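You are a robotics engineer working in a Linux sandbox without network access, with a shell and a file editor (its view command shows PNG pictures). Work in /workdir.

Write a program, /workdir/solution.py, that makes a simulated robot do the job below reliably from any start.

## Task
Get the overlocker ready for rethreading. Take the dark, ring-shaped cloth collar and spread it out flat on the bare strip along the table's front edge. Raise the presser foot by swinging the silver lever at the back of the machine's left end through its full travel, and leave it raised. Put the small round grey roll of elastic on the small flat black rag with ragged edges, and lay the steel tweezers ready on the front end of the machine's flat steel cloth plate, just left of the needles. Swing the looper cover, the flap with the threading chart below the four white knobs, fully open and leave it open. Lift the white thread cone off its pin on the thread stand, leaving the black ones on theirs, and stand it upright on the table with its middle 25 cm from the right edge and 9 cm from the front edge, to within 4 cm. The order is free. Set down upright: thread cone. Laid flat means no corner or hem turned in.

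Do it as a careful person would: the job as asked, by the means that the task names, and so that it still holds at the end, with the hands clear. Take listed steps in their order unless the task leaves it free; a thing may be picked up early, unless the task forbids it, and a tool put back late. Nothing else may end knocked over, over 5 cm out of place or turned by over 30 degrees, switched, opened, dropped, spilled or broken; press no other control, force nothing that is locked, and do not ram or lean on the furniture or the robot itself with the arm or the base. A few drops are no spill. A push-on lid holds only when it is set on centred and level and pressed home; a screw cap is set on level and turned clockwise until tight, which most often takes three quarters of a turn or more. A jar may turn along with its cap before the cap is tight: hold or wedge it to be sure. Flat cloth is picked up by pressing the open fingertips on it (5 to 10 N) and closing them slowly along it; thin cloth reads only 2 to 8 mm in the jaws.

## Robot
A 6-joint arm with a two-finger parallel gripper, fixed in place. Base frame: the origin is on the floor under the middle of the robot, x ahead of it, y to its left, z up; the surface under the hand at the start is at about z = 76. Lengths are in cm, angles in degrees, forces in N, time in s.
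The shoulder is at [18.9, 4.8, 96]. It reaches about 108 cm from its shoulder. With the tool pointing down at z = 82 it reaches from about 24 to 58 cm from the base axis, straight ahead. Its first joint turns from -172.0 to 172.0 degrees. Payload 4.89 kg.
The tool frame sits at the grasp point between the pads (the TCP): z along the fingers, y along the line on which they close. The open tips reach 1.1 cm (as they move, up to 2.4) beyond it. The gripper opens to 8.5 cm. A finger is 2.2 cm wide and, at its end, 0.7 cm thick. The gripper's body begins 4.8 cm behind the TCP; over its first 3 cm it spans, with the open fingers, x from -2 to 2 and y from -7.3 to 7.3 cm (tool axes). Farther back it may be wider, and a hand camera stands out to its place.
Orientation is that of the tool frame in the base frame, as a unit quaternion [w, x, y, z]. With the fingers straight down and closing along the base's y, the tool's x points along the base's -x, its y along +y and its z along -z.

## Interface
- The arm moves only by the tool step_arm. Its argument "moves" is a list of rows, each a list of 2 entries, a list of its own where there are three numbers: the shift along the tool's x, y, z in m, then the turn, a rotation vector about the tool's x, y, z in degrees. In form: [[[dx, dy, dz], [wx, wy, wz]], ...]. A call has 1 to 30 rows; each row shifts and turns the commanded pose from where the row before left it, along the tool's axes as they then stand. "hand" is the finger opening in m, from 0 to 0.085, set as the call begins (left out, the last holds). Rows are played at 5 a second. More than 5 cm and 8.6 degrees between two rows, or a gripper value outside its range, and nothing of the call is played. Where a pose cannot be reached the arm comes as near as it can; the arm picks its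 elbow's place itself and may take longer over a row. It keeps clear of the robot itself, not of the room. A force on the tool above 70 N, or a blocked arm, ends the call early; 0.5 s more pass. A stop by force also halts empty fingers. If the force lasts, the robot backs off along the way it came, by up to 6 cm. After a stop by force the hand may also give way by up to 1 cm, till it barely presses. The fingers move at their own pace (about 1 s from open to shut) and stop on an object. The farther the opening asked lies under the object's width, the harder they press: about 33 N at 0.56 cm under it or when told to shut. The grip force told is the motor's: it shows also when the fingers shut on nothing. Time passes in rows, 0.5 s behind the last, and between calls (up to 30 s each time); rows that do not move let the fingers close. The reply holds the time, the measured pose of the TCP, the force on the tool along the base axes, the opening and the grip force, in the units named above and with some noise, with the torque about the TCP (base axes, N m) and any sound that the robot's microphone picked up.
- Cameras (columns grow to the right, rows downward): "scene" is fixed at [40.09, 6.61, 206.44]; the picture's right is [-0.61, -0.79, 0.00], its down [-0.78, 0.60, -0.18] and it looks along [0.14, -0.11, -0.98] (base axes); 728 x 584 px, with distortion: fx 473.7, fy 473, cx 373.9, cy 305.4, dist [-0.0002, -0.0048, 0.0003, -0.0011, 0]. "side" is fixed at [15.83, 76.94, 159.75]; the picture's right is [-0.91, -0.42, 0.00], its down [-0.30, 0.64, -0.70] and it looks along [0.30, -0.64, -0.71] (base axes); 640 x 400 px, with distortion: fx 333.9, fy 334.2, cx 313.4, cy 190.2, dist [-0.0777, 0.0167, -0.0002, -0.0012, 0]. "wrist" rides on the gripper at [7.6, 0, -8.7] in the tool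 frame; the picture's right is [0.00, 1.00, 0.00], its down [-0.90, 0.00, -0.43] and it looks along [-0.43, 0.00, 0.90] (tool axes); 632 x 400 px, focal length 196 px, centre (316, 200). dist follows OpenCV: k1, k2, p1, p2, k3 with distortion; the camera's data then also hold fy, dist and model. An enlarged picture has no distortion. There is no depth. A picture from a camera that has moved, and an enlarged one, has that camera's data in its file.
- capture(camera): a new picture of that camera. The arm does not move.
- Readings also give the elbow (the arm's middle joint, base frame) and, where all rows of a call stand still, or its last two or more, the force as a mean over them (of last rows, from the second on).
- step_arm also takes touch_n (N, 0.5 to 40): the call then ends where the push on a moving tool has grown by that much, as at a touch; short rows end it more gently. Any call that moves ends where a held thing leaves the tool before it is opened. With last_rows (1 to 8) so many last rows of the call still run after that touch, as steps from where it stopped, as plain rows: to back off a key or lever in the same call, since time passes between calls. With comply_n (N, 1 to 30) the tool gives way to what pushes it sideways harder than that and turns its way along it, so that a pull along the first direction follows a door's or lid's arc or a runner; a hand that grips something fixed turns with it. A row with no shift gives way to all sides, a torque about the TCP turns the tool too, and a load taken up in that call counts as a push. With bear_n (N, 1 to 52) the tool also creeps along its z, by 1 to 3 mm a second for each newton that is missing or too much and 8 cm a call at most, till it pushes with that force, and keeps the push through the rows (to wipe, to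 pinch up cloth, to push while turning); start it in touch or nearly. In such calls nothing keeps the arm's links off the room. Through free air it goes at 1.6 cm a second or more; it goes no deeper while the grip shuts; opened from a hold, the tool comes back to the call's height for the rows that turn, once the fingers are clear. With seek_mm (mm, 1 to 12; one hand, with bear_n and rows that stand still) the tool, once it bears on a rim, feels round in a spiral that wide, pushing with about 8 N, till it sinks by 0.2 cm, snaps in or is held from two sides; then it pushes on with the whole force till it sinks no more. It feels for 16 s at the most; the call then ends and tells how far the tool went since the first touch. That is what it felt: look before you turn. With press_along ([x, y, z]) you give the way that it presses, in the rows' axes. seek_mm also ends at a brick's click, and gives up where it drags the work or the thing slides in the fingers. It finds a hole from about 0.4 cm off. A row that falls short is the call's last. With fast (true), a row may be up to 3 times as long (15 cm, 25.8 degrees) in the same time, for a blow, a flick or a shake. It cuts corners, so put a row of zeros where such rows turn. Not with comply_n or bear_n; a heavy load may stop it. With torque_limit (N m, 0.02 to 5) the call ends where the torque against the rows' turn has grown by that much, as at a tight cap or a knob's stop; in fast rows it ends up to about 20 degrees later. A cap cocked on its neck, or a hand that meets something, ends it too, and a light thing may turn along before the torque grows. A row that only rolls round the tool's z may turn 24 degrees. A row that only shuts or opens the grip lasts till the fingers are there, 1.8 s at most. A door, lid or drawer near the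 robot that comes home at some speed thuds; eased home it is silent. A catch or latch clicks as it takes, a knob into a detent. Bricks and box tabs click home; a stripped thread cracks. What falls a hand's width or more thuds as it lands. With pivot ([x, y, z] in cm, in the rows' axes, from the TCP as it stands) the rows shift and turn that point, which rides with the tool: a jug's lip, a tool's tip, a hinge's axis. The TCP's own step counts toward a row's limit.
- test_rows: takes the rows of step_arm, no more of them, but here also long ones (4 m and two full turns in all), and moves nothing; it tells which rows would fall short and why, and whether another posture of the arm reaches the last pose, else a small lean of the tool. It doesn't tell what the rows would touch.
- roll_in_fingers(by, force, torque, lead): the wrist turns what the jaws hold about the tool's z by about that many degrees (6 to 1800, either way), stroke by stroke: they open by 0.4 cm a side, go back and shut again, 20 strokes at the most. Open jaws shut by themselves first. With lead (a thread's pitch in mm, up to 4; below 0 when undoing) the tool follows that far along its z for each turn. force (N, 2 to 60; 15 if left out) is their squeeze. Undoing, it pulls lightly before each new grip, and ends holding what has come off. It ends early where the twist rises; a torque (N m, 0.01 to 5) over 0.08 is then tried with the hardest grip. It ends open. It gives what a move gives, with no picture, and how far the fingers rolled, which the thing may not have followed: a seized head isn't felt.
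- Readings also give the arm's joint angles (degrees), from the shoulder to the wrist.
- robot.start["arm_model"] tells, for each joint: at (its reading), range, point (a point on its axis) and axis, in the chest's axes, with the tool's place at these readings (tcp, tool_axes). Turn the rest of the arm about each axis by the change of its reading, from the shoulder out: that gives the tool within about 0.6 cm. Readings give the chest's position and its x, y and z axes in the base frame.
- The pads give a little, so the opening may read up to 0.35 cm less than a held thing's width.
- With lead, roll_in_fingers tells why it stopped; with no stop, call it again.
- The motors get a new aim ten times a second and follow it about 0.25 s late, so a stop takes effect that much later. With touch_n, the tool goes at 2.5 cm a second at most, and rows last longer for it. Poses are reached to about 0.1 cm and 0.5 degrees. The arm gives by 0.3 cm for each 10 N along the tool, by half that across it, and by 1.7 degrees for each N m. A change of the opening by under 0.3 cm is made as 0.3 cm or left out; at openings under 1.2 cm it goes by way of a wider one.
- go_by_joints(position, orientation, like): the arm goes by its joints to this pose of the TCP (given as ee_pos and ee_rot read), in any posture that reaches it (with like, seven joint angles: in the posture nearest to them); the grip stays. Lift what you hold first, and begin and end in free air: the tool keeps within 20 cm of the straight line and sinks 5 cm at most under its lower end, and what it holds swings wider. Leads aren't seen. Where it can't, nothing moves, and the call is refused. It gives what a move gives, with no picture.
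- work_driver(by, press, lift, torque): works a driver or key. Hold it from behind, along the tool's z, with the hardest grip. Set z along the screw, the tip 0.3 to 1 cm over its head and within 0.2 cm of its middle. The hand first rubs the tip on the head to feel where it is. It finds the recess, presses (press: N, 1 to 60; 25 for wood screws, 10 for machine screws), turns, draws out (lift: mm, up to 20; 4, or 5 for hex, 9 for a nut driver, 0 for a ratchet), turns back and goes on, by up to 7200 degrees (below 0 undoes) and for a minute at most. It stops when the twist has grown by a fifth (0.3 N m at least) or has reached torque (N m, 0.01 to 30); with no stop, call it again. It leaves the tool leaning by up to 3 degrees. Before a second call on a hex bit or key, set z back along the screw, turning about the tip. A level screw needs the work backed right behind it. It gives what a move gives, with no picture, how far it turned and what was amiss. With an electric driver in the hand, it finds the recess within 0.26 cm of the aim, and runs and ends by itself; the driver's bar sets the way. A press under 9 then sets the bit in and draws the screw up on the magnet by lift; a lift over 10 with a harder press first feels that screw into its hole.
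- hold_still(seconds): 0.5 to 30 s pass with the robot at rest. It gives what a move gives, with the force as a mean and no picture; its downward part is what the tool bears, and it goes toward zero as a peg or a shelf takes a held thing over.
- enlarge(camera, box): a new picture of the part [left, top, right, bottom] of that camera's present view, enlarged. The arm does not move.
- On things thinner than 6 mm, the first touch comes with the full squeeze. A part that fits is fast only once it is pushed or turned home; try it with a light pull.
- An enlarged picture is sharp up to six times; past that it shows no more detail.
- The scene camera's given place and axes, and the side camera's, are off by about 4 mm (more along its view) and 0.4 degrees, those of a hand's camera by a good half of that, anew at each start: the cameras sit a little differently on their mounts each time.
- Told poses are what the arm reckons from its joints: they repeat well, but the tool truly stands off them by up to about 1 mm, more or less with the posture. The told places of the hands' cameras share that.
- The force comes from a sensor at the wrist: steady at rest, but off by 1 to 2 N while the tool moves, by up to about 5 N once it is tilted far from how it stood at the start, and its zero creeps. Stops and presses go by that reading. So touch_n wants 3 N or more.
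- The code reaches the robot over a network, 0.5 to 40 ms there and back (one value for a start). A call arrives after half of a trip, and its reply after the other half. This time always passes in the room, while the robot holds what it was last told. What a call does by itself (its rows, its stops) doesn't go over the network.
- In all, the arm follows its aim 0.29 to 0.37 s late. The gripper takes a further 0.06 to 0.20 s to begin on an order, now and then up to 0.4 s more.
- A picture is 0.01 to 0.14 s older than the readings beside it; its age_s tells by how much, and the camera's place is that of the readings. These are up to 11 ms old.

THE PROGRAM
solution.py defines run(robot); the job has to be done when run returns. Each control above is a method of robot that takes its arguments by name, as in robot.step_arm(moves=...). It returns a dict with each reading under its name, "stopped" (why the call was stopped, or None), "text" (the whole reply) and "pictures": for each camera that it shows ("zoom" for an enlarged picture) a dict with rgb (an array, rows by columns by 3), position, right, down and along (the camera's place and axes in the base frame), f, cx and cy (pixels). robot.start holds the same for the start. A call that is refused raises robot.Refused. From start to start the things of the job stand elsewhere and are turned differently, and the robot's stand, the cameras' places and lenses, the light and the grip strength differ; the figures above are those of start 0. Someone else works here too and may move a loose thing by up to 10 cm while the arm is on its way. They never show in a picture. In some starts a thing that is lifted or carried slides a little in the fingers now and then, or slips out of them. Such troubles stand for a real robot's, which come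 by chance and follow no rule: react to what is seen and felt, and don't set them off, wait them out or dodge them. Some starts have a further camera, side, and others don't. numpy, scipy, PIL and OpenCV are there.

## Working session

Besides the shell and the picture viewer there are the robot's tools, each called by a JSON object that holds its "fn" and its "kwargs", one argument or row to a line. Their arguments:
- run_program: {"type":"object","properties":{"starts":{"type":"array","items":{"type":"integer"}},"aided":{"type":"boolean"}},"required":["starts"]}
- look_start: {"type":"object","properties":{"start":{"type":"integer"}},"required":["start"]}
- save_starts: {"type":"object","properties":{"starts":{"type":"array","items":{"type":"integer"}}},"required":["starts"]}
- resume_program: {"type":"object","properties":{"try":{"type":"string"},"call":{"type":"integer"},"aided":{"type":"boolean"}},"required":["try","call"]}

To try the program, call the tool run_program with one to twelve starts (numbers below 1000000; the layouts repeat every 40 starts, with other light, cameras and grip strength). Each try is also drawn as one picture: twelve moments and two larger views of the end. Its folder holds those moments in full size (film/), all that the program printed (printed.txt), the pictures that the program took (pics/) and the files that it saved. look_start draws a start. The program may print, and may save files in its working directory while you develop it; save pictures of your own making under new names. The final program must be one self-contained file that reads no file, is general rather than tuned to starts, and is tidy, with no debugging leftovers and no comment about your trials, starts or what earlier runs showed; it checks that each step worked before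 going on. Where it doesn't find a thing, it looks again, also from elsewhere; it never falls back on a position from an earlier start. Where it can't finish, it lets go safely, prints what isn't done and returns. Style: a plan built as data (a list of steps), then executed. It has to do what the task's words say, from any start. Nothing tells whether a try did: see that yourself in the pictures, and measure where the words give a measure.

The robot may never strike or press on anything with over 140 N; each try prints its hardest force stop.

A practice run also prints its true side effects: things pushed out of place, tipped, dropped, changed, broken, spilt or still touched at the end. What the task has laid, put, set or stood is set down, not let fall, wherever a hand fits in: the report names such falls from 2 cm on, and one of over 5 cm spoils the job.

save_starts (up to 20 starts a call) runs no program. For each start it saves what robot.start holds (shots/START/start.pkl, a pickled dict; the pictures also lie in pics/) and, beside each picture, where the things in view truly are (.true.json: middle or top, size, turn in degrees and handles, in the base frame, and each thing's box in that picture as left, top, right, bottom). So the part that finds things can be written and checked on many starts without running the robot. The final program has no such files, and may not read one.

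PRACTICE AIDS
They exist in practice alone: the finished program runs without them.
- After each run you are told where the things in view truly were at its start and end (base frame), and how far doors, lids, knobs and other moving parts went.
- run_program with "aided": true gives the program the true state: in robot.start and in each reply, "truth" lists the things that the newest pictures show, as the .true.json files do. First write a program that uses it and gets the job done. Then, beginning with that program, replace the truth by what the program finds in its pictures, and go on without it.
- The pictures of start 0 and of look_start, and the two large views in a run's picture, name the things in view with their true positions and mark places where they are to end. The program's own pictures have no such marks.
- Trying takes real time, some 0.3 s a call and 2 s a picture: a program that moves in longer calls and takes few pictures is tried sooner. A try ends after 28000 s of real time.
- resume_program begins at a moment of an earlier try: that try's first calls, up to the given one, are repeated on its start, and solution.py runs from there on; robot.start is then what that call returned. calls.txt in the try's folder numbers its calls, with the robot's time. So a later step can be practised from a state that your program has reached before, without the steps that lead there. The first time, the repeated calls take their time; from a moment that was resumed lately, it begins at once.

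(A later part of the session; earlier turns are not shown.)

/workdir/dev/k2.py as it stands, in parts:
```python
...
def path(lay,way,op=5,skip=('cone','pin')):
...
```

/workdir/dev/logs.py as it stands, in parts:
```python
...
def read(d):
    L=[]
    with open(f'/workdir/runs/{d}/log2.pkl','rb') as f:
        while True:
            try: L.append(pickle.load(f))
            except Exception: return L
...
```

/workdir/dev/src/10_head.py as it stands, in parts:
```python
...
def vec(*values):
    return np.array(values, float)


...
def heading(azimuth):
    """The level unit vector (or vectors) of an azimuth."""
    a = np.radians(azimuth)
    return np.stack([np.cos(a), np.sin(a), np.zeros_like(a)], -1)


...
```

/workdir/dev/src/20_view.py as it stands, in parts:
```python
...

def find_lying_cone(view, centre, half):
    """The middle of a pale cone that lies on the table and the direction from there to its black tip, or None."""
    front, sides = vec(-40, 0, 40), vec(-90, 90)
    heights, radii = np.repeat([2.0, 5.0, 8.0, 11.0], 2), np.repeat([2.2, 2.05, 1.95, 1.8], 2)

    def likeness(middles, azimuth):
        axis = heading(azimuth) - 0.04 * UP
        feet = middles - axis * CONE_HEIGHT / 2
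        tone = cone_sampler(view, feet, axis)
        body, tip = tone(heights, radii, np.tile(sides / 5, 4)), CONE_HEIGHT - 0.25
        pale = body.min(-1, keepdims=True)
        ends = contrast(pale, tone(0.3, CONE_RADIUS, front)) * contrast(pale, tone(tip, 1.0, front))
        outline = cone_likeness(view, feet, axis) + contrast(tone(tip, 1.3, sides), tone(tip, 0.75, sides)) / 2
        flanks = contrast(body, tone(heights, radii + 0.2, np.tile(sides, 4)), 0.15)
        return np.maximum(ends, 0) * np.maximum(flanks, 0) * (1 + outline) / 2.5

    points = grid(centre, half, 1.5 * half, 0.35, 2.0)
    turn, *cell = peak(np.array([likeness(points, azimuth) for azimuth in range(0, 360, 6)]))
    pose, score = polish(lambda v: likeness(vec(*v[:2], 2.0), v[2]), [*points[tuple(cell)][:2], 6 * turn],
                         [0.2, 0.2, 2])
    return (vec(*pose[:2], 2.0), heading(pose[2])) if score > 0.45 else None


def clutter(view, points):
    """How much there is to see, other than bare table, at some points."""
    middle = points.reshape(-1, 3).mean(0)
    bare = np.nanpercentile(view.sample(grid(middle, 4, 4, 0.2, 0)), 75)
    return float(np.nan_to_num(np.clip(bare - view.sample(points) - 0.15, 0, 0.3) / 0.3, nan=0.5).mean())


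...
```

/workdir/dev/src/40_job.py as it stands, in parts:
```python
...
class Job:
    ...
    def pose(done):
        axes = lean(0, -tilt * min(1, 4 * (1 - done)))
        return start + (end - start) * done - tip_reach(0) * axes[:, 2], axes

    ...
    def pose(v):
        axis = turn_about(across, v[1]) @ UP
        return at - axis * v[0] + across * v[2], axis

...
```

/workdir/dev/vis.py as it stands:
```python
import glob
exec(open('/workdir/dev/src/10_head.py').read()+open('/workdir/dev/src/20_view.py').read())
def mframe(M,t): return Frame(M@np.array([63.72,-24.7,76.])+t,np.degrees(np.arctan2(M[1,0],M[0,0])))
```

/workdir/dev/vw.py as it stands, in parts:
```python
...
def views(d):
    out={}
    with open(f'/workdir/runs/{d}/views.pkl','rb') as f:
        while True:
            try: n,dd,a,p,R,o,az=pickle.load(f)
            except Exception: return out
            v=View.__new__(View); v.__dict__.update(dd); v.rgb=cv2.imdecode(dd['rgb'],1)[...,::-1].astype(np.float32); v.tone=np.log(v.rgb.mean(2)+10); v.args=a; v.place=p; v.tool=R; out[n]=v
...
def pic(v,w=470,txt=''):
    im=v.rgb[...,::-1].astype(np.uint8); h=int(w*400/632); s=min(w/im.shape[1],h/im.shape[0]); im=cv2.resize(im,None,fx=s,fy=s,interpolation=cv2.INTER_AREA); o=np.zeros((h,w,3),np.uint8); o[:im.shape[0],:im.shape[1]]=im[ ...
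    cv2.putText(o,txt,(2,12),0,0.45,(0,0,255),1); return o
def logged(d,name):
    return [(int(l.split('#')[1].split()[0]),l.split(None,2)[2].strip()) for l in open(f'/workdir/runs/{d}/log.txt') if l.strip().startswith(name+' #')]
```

```bash
cd /workdir; sed -n 18,110p runs/044_start24/log.txt | cut -c1-170
```

```text
    find_cone #5 [ 14.43 -32.75  16.04]
      play 6 8  [  6.23 -32.63  27.54] F [-1.1, -1.3, -2.5] op 8.03 t 21.3 
      play 9 None {'touch_n': 5} [ 14.1  -32.83  24.22] F [-0.8, -1.8, -2.4] op 8.03 t 26.3 
      play 4 3  [ 14.09 -32.83  24.23] F [-0.9, -1.3, -2.7] op 3.84 t 28.6 
      play 11 None {'touch_n': 12} [ 14.06 -32.82  40.01] F [-1.3, -1.7, -3.3] op 3.84 t 35.7 
    cone_in_hand #6 (array([ 14.73, -32.88,  31.87]), array([-0.05, -0.  ,  1.  ]))
      play 5 None {'touch_n': 6} [ 12.14 -34.26  40.01] F [-0.6, -1.3, -3.1] op 3.84 t 37.9 
      play 11 None  [  3.97 -32.87  30.33] F [0.2, 0.1, -5.2] op 3.84 t 40.8 
      play 26 None  [ -1.75 -37.36  19.9 ] F [0.8, 0.3, -5.0] op 3.84 t 46.7 
DROP [ -1.75 -37.36  19.9 ]
      play 3 5  [ -1.75 -37.37  19.99] F [0.4, 0.3, -4.0] op 5.05 t 48.2 
      play 2 None  [ -1.75 -37.37  19.99] F [0.3, 0.2, -4.2] op 5.05 t 49.3 
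      play 3 7.55  [ -1.74 -37.36  19.93] F [0.3, 0.1, -4.0] op 7.53 t 51.2 
      play 9 None {'touch_n': 15} [ -5.41 -32.16  24.7 ] F [0.8, -0.3, -3.6] op 7.53 t 55.5 
      play 12 None  [-17.01 -24.96  24.05] F [0.6, -0.1, -0.2] op 7.53 t 58.6 
STEP stand the white cone on the table
      play 7 None  [-14.02 -17.94  29.94] F [-0.5, -0.9, -2.8] op 7.53 t 60.7 
      play 3 None  [ -6.1  -26.74  34.74] F [-1.2, -1.7, -3.1] op 7.53 t 62.0 
      play 4 None  [ -0.7  -17.31  34.81] F [0.2, -0.7, -4.4] op 7.53 t 63.6 
    find_cone #8 None
      play 6 None  [-10.78 -23.    31.77] F [-1.0, -1.6, -2.2] op 7.53 t 65.8 
      play 4 None  [ -8.01 -12.61  31.75] F [-0.7, -0.9, -3.6] op 7.53 t 67.4 
    find_cone #10 None
      play 2 None  [ -0.06 -14.62  34.69] F [-0.9, -1.5, -3.1] op 7.53 t 68.8 
      play 4 None  [ 5.3  -5.25 34.81] F [-0.3, -0.5, -3.6] op 7.53 t 70.3 
    find_cone #12 None
      play 9 None  [-12.11 -36.57  34.76] F [-0.3, -1.4, -2.8] op 7.53 t 73.2 
      play 4 None  [ -6.69 -27.28  34.7 ] F [-0.3, -0.5, -4.3] op 7.53 t 74.7 
    find_cone #14 None
      play 4 None  [-14.01 -18.06  29.93] F [-0.4, -1.0, -3.4] op 7.53 t 76.7 
      play 8 None  [-30.53 -18.97  28.64] F [0.1, -0.8, 0.1] op 7.53 t 79.0 
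    find_lying_cone #15 None
      play 4 None  [-20.86 -26.98  28.51] F [-0.1, -0.4, -0.3] op 7.53 t 85.8 
    find_lying_cone #16 None
      play 3 None  [-11.01 -30.04  28.54] F [-0.5, -0.2, -0.2] op 7.53 t 92.6 
    find_lying_cone #17 None
      play 2 None  [ -4.12 -33.01  29.39] F [0.2, -0.7, -0.3] op 7.53 t 99.3 
    find_lying_cone #18 None
      play 2 None  [ -2.64 -32.99  31.52] F [-0.5, -0.6, -0.3] op 7.53 t 106.1 
    find_lying_cone #19 None
      play 8 None  [-15.98  -2.02  28.41] F [-0.4, -0.4, -0.5] op 7.53 t 114.6 
    find_lying_cone #20 None
      play 3 None  [-26.94  -1.93  28.54] F [0.0, -0.1, -1.3] op 7.53 t 121.2 
    find_lying_cone #21 None
      play 8 None  [-39.85 -25.59  18.88] F [-1.0, -1.5, 0.9] op 7.53 t 128.8 
    find_cone #22 None
      play 3 None  [-40.55 -24.27  18.86] F [-0.7, -2.3, -0.4] op 7.53 t 130.0 
      play 2 None  [-40.55 -24.26  18.85] F [-0.5, -2.4, -0.4] op 7.53 t 131.1 
      play 3 8.5  [-40.56 -24.27  18.85] F [-0.8, -2.4, -0.5] op 8.53 t 132.6 
      play 13 None {'touch_n': 15} [-42.54 -30.09  26.08] F [-1.0, -1.8, -0.2] op 8.53 t 137.9 
      play 8 None  [-16.97 -25.06  23.88] F [-0.8, -0.5, -0.6] op 8.53 t 140.2 
STEP stand the white cone on the table
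      play 7 None  [-14.09 -18.05  29.95] F [-0.7, -1.7, -3.3] op 8.53 t 142.3 
      play 3 None  [ -6.09 -26.61  34.84] F [-1.7, -1.6, -2.9] op 8.53 t 143.6 
      play 4 None  [ -0.67 -17.37  34.79] F [-0.1, -1.1, -4.1] op 8.53 t 145.1 
    find_cone #24 None
      play 6 None  [-10.78 -22.95  31.73] F [-1.0, -1.8, -2.8] op 8.53 t 147.4 
      play 4 None  [ -8.02 -12.59  31.7 ] F [0.4, -1.1, -3.8] op 8.53 t 149.0 
    find_cone #26 None
      play 2 None  [ -0.05 -14.66  34.81] F [-1.2, -1.5, -3.3] op 8.53 t 150.5 
      play 4 None  [ 5.22 -5.31 34.76] F [0.0, -1.1, -4.6] op 8.53 t 152.0 
    find_cone #28 None
      play 9 None  [-11.88 -36.68  34.78] F [-0.4, -1.6, -3.6] op 8.53 t 154.9 
      play 4 None  [ -6.7  -27.23  34.76] F [-0.5, -0.8, -4.6] op 8.53 t 156.4 
    find_cone #30 None
      play 4 None  [-13.94 -18.05  29.99] F [-1.0, -1.4, -2.7] op 8.53 t 158.6 
      play 8 None  [-30.48 -18.95  28.57] F [-0.4, -1.4, -0.3] op 8.53 t 160.9 
    find_lying_cone #31 None
      play 4 None  [-21.   -27.08  28.52] F [-1.0, -0.5, -0.8] op 8.53 t 167.9 
    find_lying_cone #32 None
      play 3 None  [-10.93 -29.99  28.53] F [0.3, -0.7, -1.2] op 8.53 t 174.7 
    find_lying_cone #33 None
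      play 2 None  [ -4.18 -33.01  29.45] F [-0.6, -0.7, -0.5] op 8.53 t 181.8 
    find_lying_cone #34 None
      play 2 None  [ -2.6  -33.02  31.48] F [-1.2, -0.7, -1.5] op 8.53 t 189.0 
    find_lying_cone #35 None
      play 8 None  [-15.98  -1.98  28.52] F [-0.1, -0.1, -0.7] op 8.53 t 197.3 
    find_lying_cone #36 None
      play 3 None  [-26.95  -2.08  28.46] F [0.0, -0.7, 0.3] op 8.53 t 204.1 
    find_lying_cone #37 None
      play 8 None  [-39.9  -25.58  19.08] F [-1.5, -2.2, 0.3] op 8.53 t 212.4 
    find_cone #38 None
      play 3 None  [-40.56 -24.28  18.95] F [-1.2, -3.0, -0.5] op 8.53 t 213.6 
      play 2 None  [-40.56 -24.28  18.94] F [-1.4, -2.9, -0.6] op 8.53 t 214.7 
      play 3 8.5  [-40.56 -24.28  18.94] F [-1.0, -2.9, -0.3] op 8.53 t 215.9 
      play 12 None {'touch_n': 15} [-42.54 -30.09  26.23] F [-0.7, -2.3, -0.6] op 8.53 t 221.3 
      play 8 None  [-16.93 -24.99  24.01] F [0.0, -0.7, 0.2] op 8.53 t 223.6 
STEP stand the white cone on the table
      play 7 None  [-14.05 -18.04  30.02] F [-0.1, -0.8, -3.0] op 8.53 t 225.7 
      play 3 None  [ -6.08 -26.59  34.73] F [-1.3, -0.7, -3.5] op 8.53 t 227.0 
      play 4 None  [ -0.65 -17.33  34.79] F [-0.1, -0.8, -4.7] op 8.53 t 228.5 
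    find_cone #40 None
      play 6 None  [-10.84 -23.    31.83] F [-0.6, -1.8, -3.1] op 8.53 t 230.9 
```

```bash
cd /workdir; sed -n 18,110p runs/044_start10/log.txt | cut -c1-170; cat dev/vw.py
```

```text
    find_cone #5 [ 14.44 -32.64  16.16]
      play 6 8  [  6.13 -32.61  27.78] F [-0.3, -0.6, 1.2] op 8.04 t 20.2 
      play 9 None {'touch_n': 5} [ 14.21 -32.59  24.18] F [-0.5, -0.5, 1.4] op 8.04 t 24.3 
      play 4 3  [ 14.2  -32.6   24.19] F [0.0, -0.8, 1.8] op 3.84 t 26.6 
      play 11 None {'touch_n': 12} [ 14.19 -32.62  39.99] F [0.1, -1.4, 0.1] op 3.84 t 33.5 
    cone_in_hand #6 (array([ 14.78, -32.63,  31.94]), array([-0.04, -0.  ,  1.  ]))
      play 5 None {'touch_n': 6} [ 12.19 -34.15  39.97] F [0.5, 0.0, 0.0] op 3.84 t 35.5 
      play 11 None  [  4.15 -32.49  30.18] F [0.0, -1.7, -1.1] op 3.79 t 38.4 
      play 18 None  [  0.38 -35.43  23.37] F [4.3, 4.8, 6.3] op 3.79 t 42.6 
DROP [  0.38 -35.43  23.37]
      play 3 5  [  0.38 -35.42  23.42] F [1.3, 0.7, 2.4] op 5.12 t 44.5 
      play 2 None  [  0.38 -35.43  23.42] F [1.4, 0.3, 2.1] op 5.12 t 45.5 
      play 3 7.62  [  0.39 -35.42  23.32] F [0.1, -1.4, 0.1] op 7.6 t 47.1 
      play 10 None {'touch_n': 15} [ -3.44 -30.32  27.75] F [0.1, -1.7, -1.1] op 7.6 t 51.4 
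      play 12 None  [-17.03 -24.94  24.1 ] F [0.3, -0.6, -0.1] op 7.6 t 54.5 
STEP stand the white cone on the table
      play 7 None  [-14.03 -17.98  29.97] F [0.5, -1.5, 1.1] op 7.6 t 56.6 
      play 3 None  [ -6.01 -26.56  34.83] F [-0.1, -1.2, 0.8] op 7.6 t 57.8 
      play 4 None  [ -0.7  -17.36  34.73] F [-0.1, -2.0, 0.9] op 7.6 t 59.3 
    find_cone #8 None
      play 6 None  [-10.78 -23.09  31.73] F [0.4, -1.4, 0.6] op 7.6 t 61.6 
      play 4 None  [ -8.   -12.57  31.73] F [-0.2, -1.9, 0.5] op 7.6 t 63.1 
    find_cone #10 None
      play 2 None  [ -0.06 -14.64  34.75] F [0.0, -0.6, 0.5] op 7.6 t 64.5 
      play 4 None  [ 5.3  -5.28 34.79] F [0.1, -2.3, 0.9] op 7.6 t 66.0 
    find_cone #12 None
      play 9 None  [-12.17 -36.59  34.75] F [0.1, -0.9, 0.8] op 7.6 t 68.9 
      play 4 None  [ -6.68 -27.23  34.73] F [-0.1, -1.6, 0.1] op 7.6 t 70.3 
    find_cone #14 None
      play 4 None  [-14.02 -18.    30.  ] F [0.5, -1.3, 0.5] op 7.6 t 72.2 
      play 8 None  [-32.15 -19.85  28.59] F [0.9, -1.0, 0.6] op 7.6 t 74.4 
    find_lying_cone #15 None
      play 4 None  [-20.89 -27.1   28.47] F [0.1, -0.4, 0.1] op 7.6 t 81.5 
    find_lying_cone #16 None
      play 3 None  [-10.95 -29.97  28.53] F [0.0, -0.6, -0.1] op 7.6 t 88.4 
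    find_lying_cone #17 None
      play 2 None  [ -4.18 -33.01  29.38] F [0.3, -0.7, 0.4] op 7.6 t 95.7 
    find_lying_cone #18 None
      play 2 None  [ -2.71 -32.99  31.58] F [0.2, -0.2, 0.3] op 7.6 t 102.2 
    find_lying_cone #19 None
      play 8 None  [-15.84  -2.01  28.36] F [0.1, -0.6, -0.1] op 7.6 t 109.7 
    find_lying_cone #20 None
      play 3 None  [-26.97  -1.97  28.5 ] F [0.0, -0.8, 0.3] op 7.6 t 116.2 
    find_lying_cone #21 None
      play 7 None  [-42.77 -24.42  18.89] F [0.4, -0.6, 1.3] op 7.6 t 123.8 
    find_cone #22 None
      play 3 None  [-43.13 -22.74  18.89] F [0.9, -0.5, 0.9] op 7.6 t 125.0 
      play 2 None  [-43.13 -22.74  18.88] F [0.7, -0.7, 0.6] op 7.6 t 126.0 
      play 3 8.5  [-43.13 -22.74  18.88] F [0.8, -0.6, 0.7] op 8.52 t 127.6 
      play 13 None {'touch_n': 15} [-46.14 -27.86  26.05] F [0.7, 0.1, 0.2] op 8.52 t 132.9 
      play 7 None  [-17.   -24.85  24.01] F [-0.1, -0.2, -0.1] op 8.52 t 134.9 
STEP stand the white cone on the table
      play 7 None  [-14.01 -17.98  30.03] F [-0.1, -1.4, 0.4] op 8.52 t 137.0 
      play 3 None  [ -6.01 -26.67  34.79] F [-0.3, -0.9, 0.7] op 8.52 t 138.2 
      play 4 None  [ -0.79 -17.22  34.69] F [-0.1, -2.1, 0.2] op 8.52 t 139.7 
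    find_cone #24 None
      play 6 None  [-10.79 -23.07  31.8 ] F [0.3, -1.0, 1.0] op 8.52 t 141.9 
      play 4 None  [ -8.03 -12.59  31.72] F [-0.1, -1.7, 0.5] op 8.52 t 143.4 
    find_cone #26 [  8.19 -23.1   13.57]
      play 6 8  [  0.19 -25.3   25.15] F [-0.1, -0.5, 1.1] op 8.0 t 145.6 
      play 9 None {'touch_n': 5} [  7.91 -23.13  21.67] F [-0.3, -0.7, 1.1] op 8.0 t 149.7 
      play 4 3  [  7.9  -23.14  21.68] F [-0.1, -0.8, 1.0] op 3.04 t 151.9 
      play 2 None  [  7.9  -23.14  21.68] F [-0.1, -0.6, 0.9] op 3.04 t 152.9 
      play 3 5.54  [  7.9  -23.14  21.68] F [0.1, -0.9, 0.8] op 5.56 t 154.6 
      play 9 None {'touch_n': 15} [  1.74 -24.76  26.37] F [0.1, -0.7, 0.5] op 5.56 t 158.8 
      play 5 None  [-13.99 -17.96  30.02] F [0.5, -1.5, 0.0] op 5.56 t 160.5 
      play 7 None  [-16.99 -17.97  24.06] F [0.4, -0.7, 0.4] op 5.56 t 162.5 
STEP stand the white cone on the table
      play 7 None  [-14.05 -18.06  30.04] F [-0.1, -0.6, -0.4] op 5.56 t 164.5 
      play 3 None  [ -6.   -26.57  34.73] F [-0.1, -1.0, 0.9] op 5.56 t 165.9 
      play 4 None  [ -0.63 -17.3   34.75] F [-0.5, -1.7, 0.3] op 5.56 t 167.4 
    find_cone #28 None
      play 6 None  [-10.85 -22.99  31.71] F [0.5, -1.1, 0.9] op 5.56 t 169.7 
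      play 4 None  [ -8.   -12.64  31.78] F [0.0, -1.4, 0.4] op 5.56 t 171.2 
    find_cone #30 [  7.73 -23.42  14.04]
      play 6 8  [ -0.23 -25.58  25.67] F [-0.2, -0.5, 0.8] op 8.04 t 173.4 
      play 9 None {'touch_n': 5} [  7.49 -23.43  22.18] F [-0.8, -1.1, 1.3] op 8.04 t 177.5 
      play 4 3  [  7.48 -23.44  22.18] F [-0.7, -0.8, 1.3] op 2.95 t 179.6 
      play 2 None  [  7.48 -23.44  22.18] F [-0.5, -0.9, 1.2] op 2.95 t 180.6 
      play 3 5.45  [  7.48 -23.44  22.18] F [-0.8, -1.2, 1.5] op 5.47 t 182.2 
      play 9 None {'touch_n': 15} [  1.3  -25.18  26.89] F [0.1, -0.1, 0.9] op 5.47 t 186.5 
      play 5 None  [-14.02 -17.99  30.01] F [0.2, -1.6, 0.4] op 5.47 t 188.1 
      play 7 None  [-17.16 -17.99  24.05] F [-0.3, -0.8, 0.9] op 5.47 t 190.1 
STEP stand the white cone on the table
      play 7 None  [-13.94 -18.04  30.04] F [0.2, -1.1, 0.4] op 5.47 t 192.2 
      play 3 None  [ -6.03 -26.56  34.7 ] F [-0.5, -1.0, 1.0] op 5.47 t 193.6 
      play 4 None  [ -0.65 -17.35  34.77] F [-0.7, -1.7, 0.3] op 5.47 t 195.1 
    find_cone #32 None
      play 6 None  [-10.83 -23.02  31.73] F [0.6, -0.7, 1.0] op 5.47 t 197.5 
      play 4 None  [ -7.98 -12.47  31.82] F [0.7, -1.5, 0.8] op 5.47 t 199.0 
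    find_cone #34 [  7.77 -23.43  13.97]
      play 6 8  [ -0.21 -25.67  25.48] F [-0.4, -0.3, 1.2] op 8.08 t 201.3 
      play 9 None {'touch_n': 5} [  7.55 -23.46  22.1 ] F [-0.4, -0.2, 1.3] op 8.08 t 205.4 
from vis import *
import pickle
from logs import sheet,dirs
def views(d):
    out={}
    with open(f'/workdir/runs/{d}/views.pkl','rb') as f:
        while True:
            try: n,dd,a,p,R,o,az=pickle.load(f)
            except Exception: return out
            v=View.__new__(View); v.__dict__.update(dd); v.rgb=cv2.imdecode(dd['rgb'],1)[...,::-1].astype(np.float32); v.tone=np.log(v.rgb.mean(2)+10); v.args=a; v.place=p; v.tool=R; out[n]=v
def top(v,c,half,z=0.4,size=200,gamma=0.55,txt=''):
    P=grid(c,half,half,2*half/(size-1),z); im=np.dstack([np.nan_to_num(v.sample(P,v.rgb[...,k])) for k in (2,1,0)]); im=(255*(im/255)**gamma).astype(np.uint8).copy()
    cv2.putText(im,txt,(2,12),0,0.4,(200,0,0),1); return im
def pic(v,w=470,txt=''):
    im=v.rgb[...,::-1].astype(np.uint8); h=int(w*400/632); s=min(w/im.shape[1],h/im.shape[0]); im=cv2.resize(im,None,fx=s,fy=s,interpolation=cv2.INTER_AREA); o=np.zeros((h,w,3),np.uint8); o[:im.shape[0],:im.shape[1]]=im[:h,:w]
    cv2.putText(o,txt,(2,12),0,0.45,(0,0,255),1); return o
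def logged(d,name):
    return [(int(l.split('#')[1].split()[0]),l.split(None,2)[2].strip()) for l in open(f'/workdir/runs/{d}/log.txt') if l.strip().startswith(name+' #')]
```

```bash
cd /workdir/dev; cat > /tmp/a.py <<'E'
import sys; sys.path.insert(0,'/workdir/dev')
from vw import *
V=views('044_start10')
ims=[pic(V[n],470,str(n)) for n in (9,10,25,26,29,30)]
V=views('044_start4')
print(logged('044_start4','find_lying_cone'))
cv2.imwrite('/workdir/dev/m.png',np.vstack([np.hstack(ims[i:i+2]) for i in (0,2,4)]))
E
python /tmp/a.py
```

```text
[(15, 'None'), (16, 'None'), (17, 'None'), (18, '(array([  5.82, -32.27,   2.  ]), array([0.82, 0.57, 0.  ]))'), (19, 'None'), (20, '(array([  5.83, -32.13,   2.  ]), array([0.82, 0.57, 0.  ]))'), (21, 'None'), (22, 'None'), (23, 'None'), (40, 'None'), (41, 'None'), (42, 'None'), (43, '(array([  5.9 , -32.24,   2.  ]), array([0.81, 0.58, 0.  ]))'), (44, '(array([  5.76, -32.13,   2.  ]), array([0.82, 0.57, 0.  ]))'), (53, 'None'), (54, 'None'), (55, 'None'), (56, '(array([  5.81, -32.19,   2.  ]), array([0.82, 0.57, 0.  ]))'), (57, 'None'), (58, '(array([  5.81, -32.22,   2.  ]), array([0.81, 0.58, 0.  ]))'), (59, 'None'), (60, 'None'), (61, 'None'), (78, 'None'), (79, 'None'), (80, 'None'), (81, '(array([  5.84, -32.25,   2.  ]), array([0.82, 0.58, 0.  ]))'), (82, '(array([  5.8, -32.2,   2. ]), array([0.82, 0.58, 0.  ]))'), (91, 'None'), (92, 'None'), (93, 'None'), (94, '(array([  5.8 , -32.21,   2.  ]), array([0.82, 0.57, 0.  ]))'), (95, 'None'), (96, '(array([  5.82, -32.19,   2.  ]), array([0.82, 0.57, 0.  ]))'), (97, 'None'), (98, 'None'), (99, 'None'), (116, 'None'), (117, 'None'), (118, 'None'), (119, '(array([  5.84, -32.24,   2.  ]), array([0.81, 0.58, 0.  ]))'), (120, 'None'), (121, '(array([  5.82, -32.16,   2.  ]), array([0.82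, 0.57, 0.  ]))'), (122, 'None'), (123, 'None'), (124, 'None')]
```

View /workdir/dev/m.png

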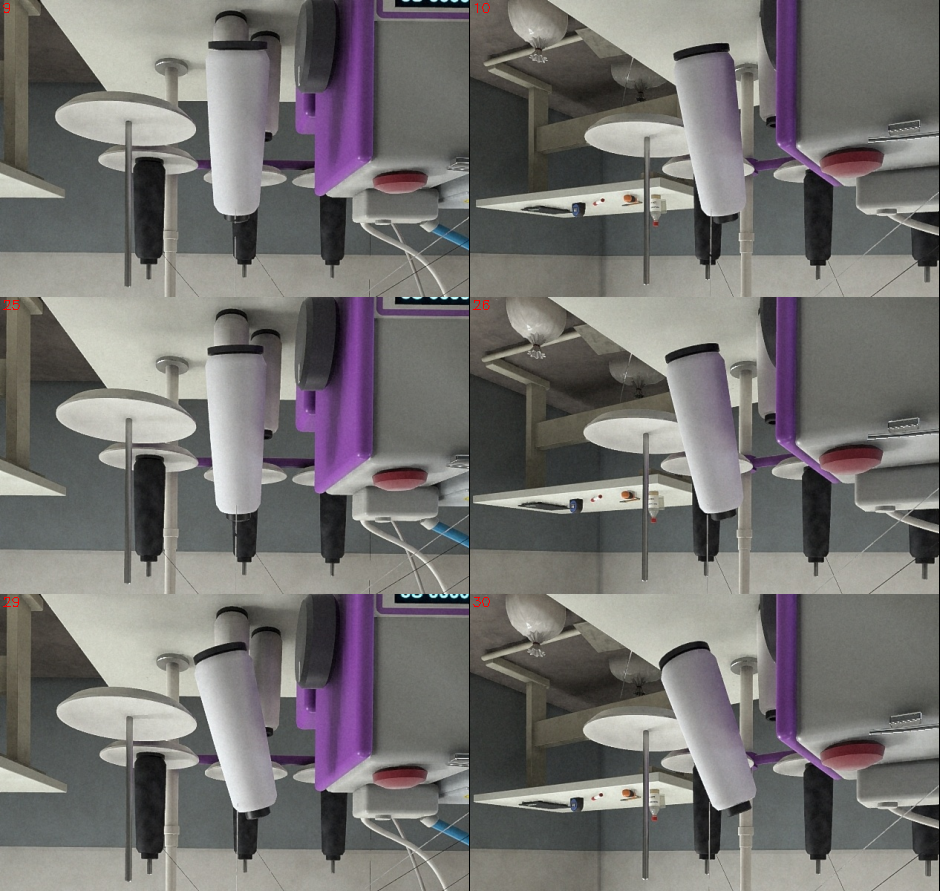

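```bash
cd /workdir; grep -n -B8 -A6 "passed its\|force on" runs/044_start4/log.txt | cut -c1-190 | head -70; cat runs/044_start4/printed.txt; cat runs/044_start17/printed.txt;  grep -n  "grip_lying\|find_lying_cone.*array" runs/044_start17/log.txt | head -5; cat runs/044_start1/printed.txt; cat dev/k10.py
```

```text
104-      play 3 None  [-20.92 -26.94  28.4 ] F [0.6, 0.0, -0.2] op 8.51 t 179.6 
105-    find_lying_cone #41 None
106-      play 3 None  [-10.92 -30.01  28.64] F [0.4, 0.2, 0.4] op 8.51 t 186.4 
107-    find_lying_cone #42 None
108-      play 2 None  [ -4.19 -33.    29.44] F [0.3, -0.4, 0.0] op 8.51 t 193.0 
109-    find_lying_cone #43 (array([  5.9 , -32.24,   2.  ]), array([0.81, 0.58, 0.  ]))
110-      play 3 None  [ -2.19 -32.27  23.6 ] F [0.1, -0.4, -0.4] op 8.51 t 199.9 
111-    find_lying_cone #44 (array([  5.76, -32.13,   2.  ]), array([0.82, 0.57, 0.  ]))
112:      play 19 6.8  [  6.56 -31.53  12.54] F [0.3, -0.9, -0.8] op 6.8 t 207.6 stopped in row 19: the force on the tool passed its limit at 70 N (the
113-      play 2 None  [  6.54 -31.49  12.58] F [-0.2, -0.2, -0.5] op 6.8 t 208.6 
114-      play 3 8.5  [  6.54 -31.49  12.58] F [-0.2, -0.5, -0.2] op 8.51 t 210.2 
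115:      play 10 None {'touch_n': 15} [  6.23 -31.59  13.76] F [-0.1, -0.5, -0.9] op 8.51 t 211.9 stopped in row 3: the force on the tool changed by as much as was aske
116-      play 20 None  [-17.02 -25.02  24.02] F [0.8, 0.2, 0.4] op 8.51 t 216.5 
117-STEP stand the white cone on the table
118-      play 7 None  [-13.98 -17.98  29.94] F [0.5, -1.3, -0.7] op 8.51 t 218.6 
119-      play 3 None  [ -6.1  -26.7   34.76] F [0.3, -1.4, -0.9] op 8.51 t 219.8 
120-      play 4 None  [ -0.65 -17.27  34.82] F [1.0, -2.0, -0.8] op 8.51 t 221.2 
121-    find_cone #46 None
--
188-    find_lying_cone #79 None
189-      play 3 None  [-11.04 -30.08  28.65] F [-0.2, -0.2, 0.0] op 8.51 t 351.2 
190-    find_lying_cone #80 None
191-      play 2 None  [ -4.09 -33.    29.3 ] F [0.8, -0.5, -0.1] op 8.51 t 358.5 
192-    find_lying_cone #81 (array([  5.84, -32.25,   2.  ]), array([0.82, 0.58, 0.  ]))
193-      play 3 None  [ -2.22 -32.24  23.61] F [0.1, -0.6, 0.1] op 8.51 t 367.0 
194-    find_lying_cone #82 (array([  5.8, -32.2,   2. ]), array([0.82, 0.58, 0.  ]))
195-      play 19 6.8  [  6.87 -31.43   7.82] F [0.0, -0.5, -0.1] op 6.8 t 374.7 
196:      play 11 None {'touch_n': 5} [  6.84 -31.44   5.22] F [0.0, 0.1, 1.6] op 6.8 t 376.8 stopped in row 8: the force on the tool changed by as much as was aske
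197-      play 2 None  [  6.84 -31.45   5.23] F [0.1, 0.0, 0.7] op 6.8 t 377.8 
198-      play 3 8.5  [  6.84 -31.46   5.22] F [0.2, -0.5, -0.4] op 8.51 t 379.2 
199-      play 9 None {'touch_n': 15} [  4.85 -32.83  13.76] F [0.6, -0.5, -0.7] op 8.51 t 383.4 
200-      play 21 None  [-16.91 -24.97  24.03] F [0.2, -0.2, 0.4] op 8.51 t 388.3 
201-STEP stand the white cone on the table
202-      play 7 None  [-14.08 -17.95  29.99] F [0.4, -1.9, -0.8] op 8.51 t 390.3 
DROP [ -1.71 -37.56  18.92]
stand the white cone on the table: Trouble('test drop')
stand the white cone on the table: Trouble('the white cone was not found')
stand the white cone on the table: Knock('stopped in row 19: the force on the tool passed its limit at 70 N (the readings are from after the stop); the commanded pose is now the measured one')
stand the white cone on the table: Trouble('the white cone was not found')
stand the white cone on the table: Trouble('the fingers came down on something beside the cone')
stand the white cone on the table: Trouble('the white cone was not found')
stand the white cone on the table: Trouble('the white cone was not found')
first False 568.9
stand the white cone on the table: Trouble('the cone slid in the fingers, so it was put back on its pin')
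stand the white cone on the table: Trouble('the cone slid in the fingers, so it was put back on its pin')
DROP [ -1.8  -37.4   19.45]
stand the white cone on the table: Trouble('test drop')
stand the white cone on the table: Trouble('the cone lies out of reach')
stand the white cone on the table: Knock('stopped in row 18: the force on the tool passed its limit at 70 N (the readings are from after the stop); the commanded pose is now the measured one')
backing off: Trouble('a pose was out of reach')
stand the white cone on the table: Trouble('a pose was out of reach')
stand the white cone on the table: Knock('stopped in row 18: the force on the tool passed its limit at 70 N (the readings are from after the stop); the commanded pose is now the measured one')
backing off: Trouble('a pose was out of reach')
first False 330.1
90:    find_lying_cone #24 (array([  5.34, -31.5 ,   2.  ]), array([0.72, 0.7 , 0.  ]))
92:    find_lying_cone #25 (array([  5.33, -31.53,   2.  ]), array([0.73, 0.69, 0.  ]))
119:    find_lying_cone #37 (array([  5.42, -31.45,   2.  ]), array([0.72, 0.69, 0.  ]))
121:    find_lying_cone #38 (array([  5.37, -31.75,   2.  ]), array([0.74, 0.67, 0.  ]))
154:    find_lying_cone #50 (array([  5.39, -31.54,   2.  ]), array([0.73, 0.68, 0.  ]))
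DROP [  0.32 -35.73  23.23]
stand the white cone on the table: Trouble('test drop')
stand the white cone on the table: Trouble('the white cone was not found')
stand the white cone on the table: Trouble('the cone met nothing to stand on')
first True 243.1
from kin import *
O=np.array([63.72,-24.7,76.]); v=lambda *a:np.array(a,float)
def J1(l):
    a,tx,ty=l; return (v(6,0,0)-v(tx,ty,0))@Rz(a)-O*[1,1,0]
print([np.round(J1(l)[:2]).tolist() for l in LAY])
def facing(l,p): return float(np.interp(np.linalg.norm((p-J1(l))[:2]),[29,43,60,80,95],[50,25,10,10,-10]))
for p in (v(-32.7,-20.4,8),v(-36,-12,8),v(-24,-26,8),v(-17,-30,8),v(-10,-22,8),v(-3,-37,8),v(3,-33,8),v(-3,-27,8)):
    print(p)
    for l in LAY:
        f=facing(l,p); R=lean(f,67); out=[]
        for q in (p,p-9*R[:,2]):
            o=check(l,O+q,R,8); out.append((None if o[0] is None else np.round(o[0]).astype(int).tolist(),o[1],o[2]))
        j=out[0][0]
        bad=any(o[0] is None or o[1][0]<1 or np.min(np.minimum(np.array(o[0])-LIM[:,0],LIM[:,1]-np.array(o[0])))<5 for o in out)
        if bad: print('    ',np.round(J1(l)[:2]),round(f),out)
print('dangling')
for az in (0,10,15,20):
    R=lean(az,67)
    for q in (v(10.2,-23.1,20.7),v(10.2,-23.1,20.7)-9*R[:,2],v(0,-29,17.7)): print(az,q,report(O+q,R,8,('cone',)))
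```

```bash
cd /workdir/dev; cat > /tmp/a.py <<'E'
import sys; sys.path.insert(0,'/workdir/dev')
from vw import *
V=views('044_start4'); W=views('044_start17')
n=[k for k,s in logged('044_start17','find_lying_cone') if s!='None'][0]
ims=[pic(V[18],470,'18'),pic(V[20],470,'20'),pic(W[n],470,str(n)),pic(W[n+1],470,str(n+1))]
cv2.imwrite('/workdir/dev/m.png',np.vstack([np.hstack(ims[i:i+2]) for i in (0,2)]))
E
python /tmp/a.py
```

```text
(no output)
```

View /workdir/dev/m.png

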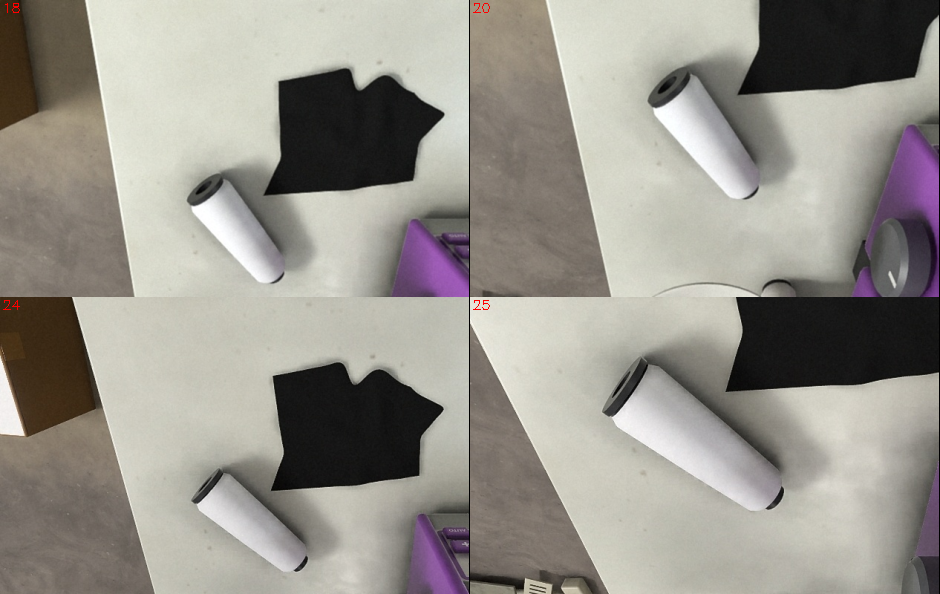

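```bash
cd /workdir/dev; cat > /tmp/a.py <<'E'
import sys; sys.path.insert(0,'/workdir/dev')
from vw import *
import vis, inspect, re
src=open('/workdir/dev/src/20_view.py').read()
i=src.index('def find_lying_cone'); j=src.index('def clutter')
exec(src[i:j].replace("return (vec(*pose[:2], 2.0), heading(pose[2])) if score > 0.45 else None","return pose,score").replace('find_lying_cone','fl'),vis.__dict__)
for d,ns in (('044_start4',(17,18,19,20,21,43,44,56,57,58,59)),('044_start17',(24,25,37,38))):
    V=views(d)
    for n in ns:
        v=V[n]; print(d,n,v.args,np.round(v.eye,1),vis.fl(v,v.args[0],v.args[1]))
V=views('044_start4')
ims=[pic(V[n],470,str(n)) for n in (19,21,44,57)]
cv2.imwrite('/workdir/dev/m.png',np.vstack([np.hstack(ims[i:i+2]) for i in (0,2)]))
E
python /tmp/a.py; grep -n -A25 "DROP" ../runs/044_start1/log.txt | head -5; grep -n -B14 -A3 "nothing" ../runs/044_start1/log.txt | head; tail -75 ../runs/044_start1/log.txt | cut -c1-150
```

```text
044_start4 17 (array([-12., -30.,   0.]), 14) [-18.8 -29.8  37.3] (array([ -9.48620142, -17.80456831, 276.23437127]), np.float64(0.08008401840925217))
044_start4 18 (array([ -2., -33.,   0.]), 14) [-12.8 -32.9  37.3] (array([  5.82418764, -32.2845299 ,  35.18638094]), np.float64(0.6419658064842224))
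044_start4 19 (array([  5.81859887, -32.26623628,   2.        ]), 10) [-12.8 -32.2  28.6] (array([  5.44434629, -32.82804026, 211.03696455]), np.float64(0.16666969656944275))
044_start4 20 (array([  8., -33.,   0.]), 14) [-12.9 -32.9  37.2] (array([  5.83671595, -32.12992479,  34.57654872]), np.float64(0.6420700550079346))
044_start4 21 (array([  5.83301328, -32.13210284,   2.        ]), 10) [-12.8 -32.   28.6] (array([  6.19106004, -33.34286753, 211.27704238]), np.float64(0.18826639652252197))
044_start4 43 (array([ -2., -33.,   0.]), 14) [-12.8 -32.8  37.4] (array([  5.90167208, -32.26189394,  35.52189561]), np.float64(0.6382332444190979))
044_start4 44 (array([  5.89978076, -32.24212281,   2.        ]), 10) [-12.8 -32.2  28.6] (array([  5.7659984 , -32.13337054,  35.05562244]), np.float64(0.5505144596099854))
044_start4 56 (array([ -2., -33.,   0.]), 14) [-12.8 -32.8  37.3] (array([  5.84169364, -32.2838668 ,  34.96131348]), np.float64(0.6222034692764282))
044_start4 57 (array([  5.8147052 , -32.19461546,   2.        ]), 10) [-12.9 -32.2  28.6] (array([  6.15317109, -33.29200136, 211.96720131]), np.float64(0.17854395508766174))
044_start4 58 (array([  8., -33.,   0.]), 14) [-12.8 -32.9  37.2] (array([  5.86229653, -32.26575806,  35.06854227]), np.float64(0.6300068497657776))
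044_start4 59 (array([  5.81016472, -32.22234505,   2.        ]), 10) [-12.8 -32.1  28.7] (array([  6.17736448, -33.34778535, 210.42945137]), np.float64(0.17373377084732056))
044_start17 24 (array([ -2., -33.,   0.]), 14) [-12.7 -25.   37.5] (array([  5.33656287, -31.52665927,  44.13697414]), np.float64(0.9730292558670044))
044_start17 25 (array([  5.3407672 , -31.49516467,   2.        ]), 10) [-12.7 -24.6  28.7] (array([  5.30662547, -31.62646966,  42.9769306 ]), np.float64(0.7007326483726501))
044_start17 37 (array([ -2., -33.,   0.]), 14) [-12.7 -25.1  37.5] (array([  5.39148944, -31.4345318 ,  44.11954667]), np.float64(0.954032301902771))
044_start17 38 (array([  5.41992828, -31.44601372,   2.        ]), 10) [-12.7 -24.6  28.7] (array([  5.3573957 , -31.6486999 ,  42.58278305]), np.float64(0.7215753793716431))
27:DROP [  0.32 -35.73  23.23]
28-      play 3 5  [  0.33 -35.74  23.28] F [0.8, 2.1, -2.4] op 5.07 t 45.5 
29-      play 2 None  [  0.33 -35.74  23.27] F [1.1, 1.5, -2.8] op 5.07 t 46.4 
30-      play 3 7.57  [  0.33 -35.74  23.22] F [0.5, 0.6, -3.8] op 7.62 t 48.0 
31-      play 9 None {'touch_n': 15} [ -3.51 -30.78  27.61] F [0.6, 0.0, -3.3] op 7.62 t 52.2 
      play 3 None  [-43.84 -19.18  18.86] F [0.1, -0.7, -2.1] op 7.62 t 125.9 
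    find_cone #23 None
      play 6 None  [-32.42 -28.83  18.77] F [-0.2, -1.7, -0.5] op 7.55 t 127.9 
    find_cone #24 None
      play 3 None  [-32.46 -25.13  18.87] F [-0.8, -0.6, -1.6] op 7.55 t 129.1 
    find_cone #25 None
      play 5 None  [-22.32 -31.83  18.89] F [-0.3, -0.8, -1.2] op 7.62 t 130.9 
    find_cone #26 None
      play 3 None  [-22.5  -28.13  18.82] F [-0.9, -1.0, -1.2] op 7.55 t 132.2 
    find_cone #27 None
      play 5 None  [-12.42 -34.76  18.86] F [-0.4, -1.2, -0.6] op 7.55 t 133.9 
    find_cone #28 None
      play 3 None  [-12.42 -31.03  18.86] F [-0.2, -0.9, -1.6] op 7.62 t 135.4 
    find_cone #29 None
      play 2 None  [-12.42 -31.04  18.86] F [-0.3, -0.8, -1.1] op 7.55 t 136.5 
      play 3 8.5  [-12.5  -31.08  18.82] F [-0.3, -1.2, -1.4] op 8.53 t 138.1 
      play 9 None {'touch_n': 15} [-17.   -30.21  26.07] F [-0.2, -1.1, -1.7] op 8.53 t 142.3 
      play 6 None  [-17.08 -25.03  24.01] F [-0.2, 0.1, 0.3] op 8.53 t 144.1 
STEP stand the white cone on the table
      play 7 None  [-14.01 -17.98  29.99] F [-0.3, -1.3, -2.3] op 8.53 t 146.1 
      play 3 None  [ -6.08 -26.6   34.73] F [-0.1, -1.3, -3.0] op 8.53 t 147.3 
      play 4 None  [ -0.69 -17.39  34.73] F [-0.3, -0.9, -3.2] op 8.53 t 148.7 
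    find_cone #31 None
      play 6 None  [-10.59 -22.93  31.83] F [0.1, -1.5, -2.6] op 8.53 t 151.8 
      play 4 None  [ -8.12 -12.7   31.71] F [0.3, -0.9, -2.9] op 8.53 t 154.0 
    find_cone #33 [ 10.02 -22.8   12.54]
      play 6 8  [  2.07 -24.98  24.14] F [-0.1, -2.4, -2.0] op 8.02 t 156.2 
      play 9 None {'touch_n': 5} [  9.81 -22.94  20.61] F [-0.7, -1.7, -1.7] op 8.02 t 160.3 
      play 4 3  [  9.81 -22.93  20.61] F [-0.2, -2.7, -0.5] op 3.91 t 162.5 
      play 29 None {'touch_n': 20} [ -1.25 -30.92  16.51] F [0.2, -2.7, -1.4] op 3.88 t 168.9 
      play 4 None  [-11.99 -32.97  17.05] F [-0.2, -1.0, -2.7] op 3.88 t 170.3 
      play 10 None  [-33.34 -19.68  13.98] F [0.2, -2.5, -1.8] op 3.88 t 172.8 
    cone_in_hand #34 (array([-28.95, -18.19,   5.83]), array([-0.45, -0.15,  0.88]))
      play 4 None  [-33.66 -19.67  11.31] F [0.0, -1.2, -0.8] op 3.88 t 174.7 
      play 13 None {'touch_n': 3} [-33.53 -19.63   6.37] F [-0.3, -1.3, -0.9] op 3.88 t 177.9 
      play 2 None  [-33.54 -19.64   6.39] F [0.0, -1.5, -0.9] op 3.88 t 178.9 
      play 5 None {'touch_n': 4.0} [-33.49 -19.67   5.9 ] F [-0.5, -1.4, -1.0] op 3.84 t 180.0 stopped in row 2: the force on the tool changed by as m
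      play 3 6.34  [-33.49 -19.68   5.9 ] F [-0.6, -1.5, -1.6] op 6.32 t 181.7 
      play 10 None {'touch_n': 15} [-37.85 -21.02  13.36] F [0.2, -1.3, -0.6] op 6.32 t 185.8 
      play 9 None  [-17.01 -20.96  24.04] F [-0.2, 0.6, -0.1] op 6.32 t 188.2 
STEP stand the white cone on the table
      play 7 None  [-14.05 -18.05  29.98] F [-0.4, -0.9, -2.4] op 6.32 t 190.2 
      play 3 None  [ -5.95 -26.57  34.8 ] F [0.1, -1.3, -2.4] op 6.32 t 191.4 
      play 4 None  [ -0.72 -17.37  34.73] F [-0.2, -0.7, -3.6] op 6.32 t 192.9 
    find_cone #36 None
      play 6 None  [-10.7  -22.84  31.81] F [-0.2, -1.8, -2.2] op 6.32 t 195.9 
      play 4 None  [ -8.06 -12.64  31.77] F [0.0, -0.7, -3.0] op 6.32 t 197.4 
    find_cone #38 None
      play 2 None  [ -0.06 -14.59  34.78] F [-0.6, -1.0, -3.2] op 6.32 t 198.7 
      play 4 None  [ 5.25 -5.27 34.72] F [0.0, -0.2, -3.3] op 6.32 t 200.2 
    find_cone #40 None
      play 9 None  [-12.02 -36.62  34.69] F [-0.3, -0.7, -2.7] op 6.32 t 203.0 
      play 4 None  [ -6.73 -27.4   34.68] F [0.1, -1.1, -3.1] op 6.32 t 205.3 
    find_cone #42 None
      play 4 None  [-13.99 -18.08  30.01] F [-0.2, -1.4, -2.2] op 6.32 t 207.1 
      play 8 None  [-32.25 -19.58  28.63] F [0.8, 0.7, 0.2] op 6.32 t 209.3 
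    find_lying_cone #43 (array([-33.27, -19.77,   2.  ]), array([0.93, 0.36, 0.  ]))
      play 2 None  [-30.36 -19.77  19.85] F [0.2, 0.3, 0.5] op 6.32 t 216.1 
    find_lying_cone #44 (array([-33.23, -19.85,   2.  ]), array([0.92, 0.39, 0.  ]))
      play 5 6.8  [-31.39 -19.18   7.78] F [0.4, 1.0, 0.1] op 6.83 t 220.9 
      play 10 None {'touch_n': 5} [-31.56 -19.08   2.76] F [0.9, 0.7, 0.5] op 6.83 t 223.5 
      play 4 3  [-31.55 -19.08   2.77] F [1.1, 1.0, 0.5] op 3.71 t 225.5 
    grip_lying_cone #44 (0, -23)
      play 3 None  [-31.55 -19.1    7.81] F [0.7, 0.2, -0.9] op 3.71 t 226.7 
      play 6 None  [-29.22 -19.59   8.03] F [0.3, 0.7, -0.7] op 3.71 t 228.4 
      play 11 None  [-29.22 -19.34  14.  ] F [-0.5, -3.0, -2.5] op 3.71 t 232.1 
      play 7 None  [-33.3  -19.57  13.94] F [0.6, -2.8, -2.3] op 3.71 t 234.1 
    cone_in_hand #45 (array([-32.57, -19.15,   5.72]), array([-0.06, -0.02,  1.  ]))
      play 2 None  [-33.97 -19.9   10.28] F [-0.3, -2.9, -2.0] op 3.71 t 235.7 
      play 13 None {'touch_n': 3} [-33.95 -19.92   8.5 ] F [-0.1, -3.5, -0.3] op 3.71 t 237.6 stopped in row 7: the force on the tool changed by as mu
      play 3 7.5  [-33.95 -19.92   8.5 ] F [-0.2, -2.9, -1.3] op 7.51 t 239.4 
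      play 5 None  [-34.03 -20.05  18.48] F [0.0, -2.6, -1.9] op 7.51 t 241.8 
      play 3 None  [-43.3  -22.84  18.91] F [0.4, -1.5, -0.8] op 7.51 t 243.1 
    find_cone #46 [-33.17 -19.41   0.07]
CHECK stand the white cone on the table True
```

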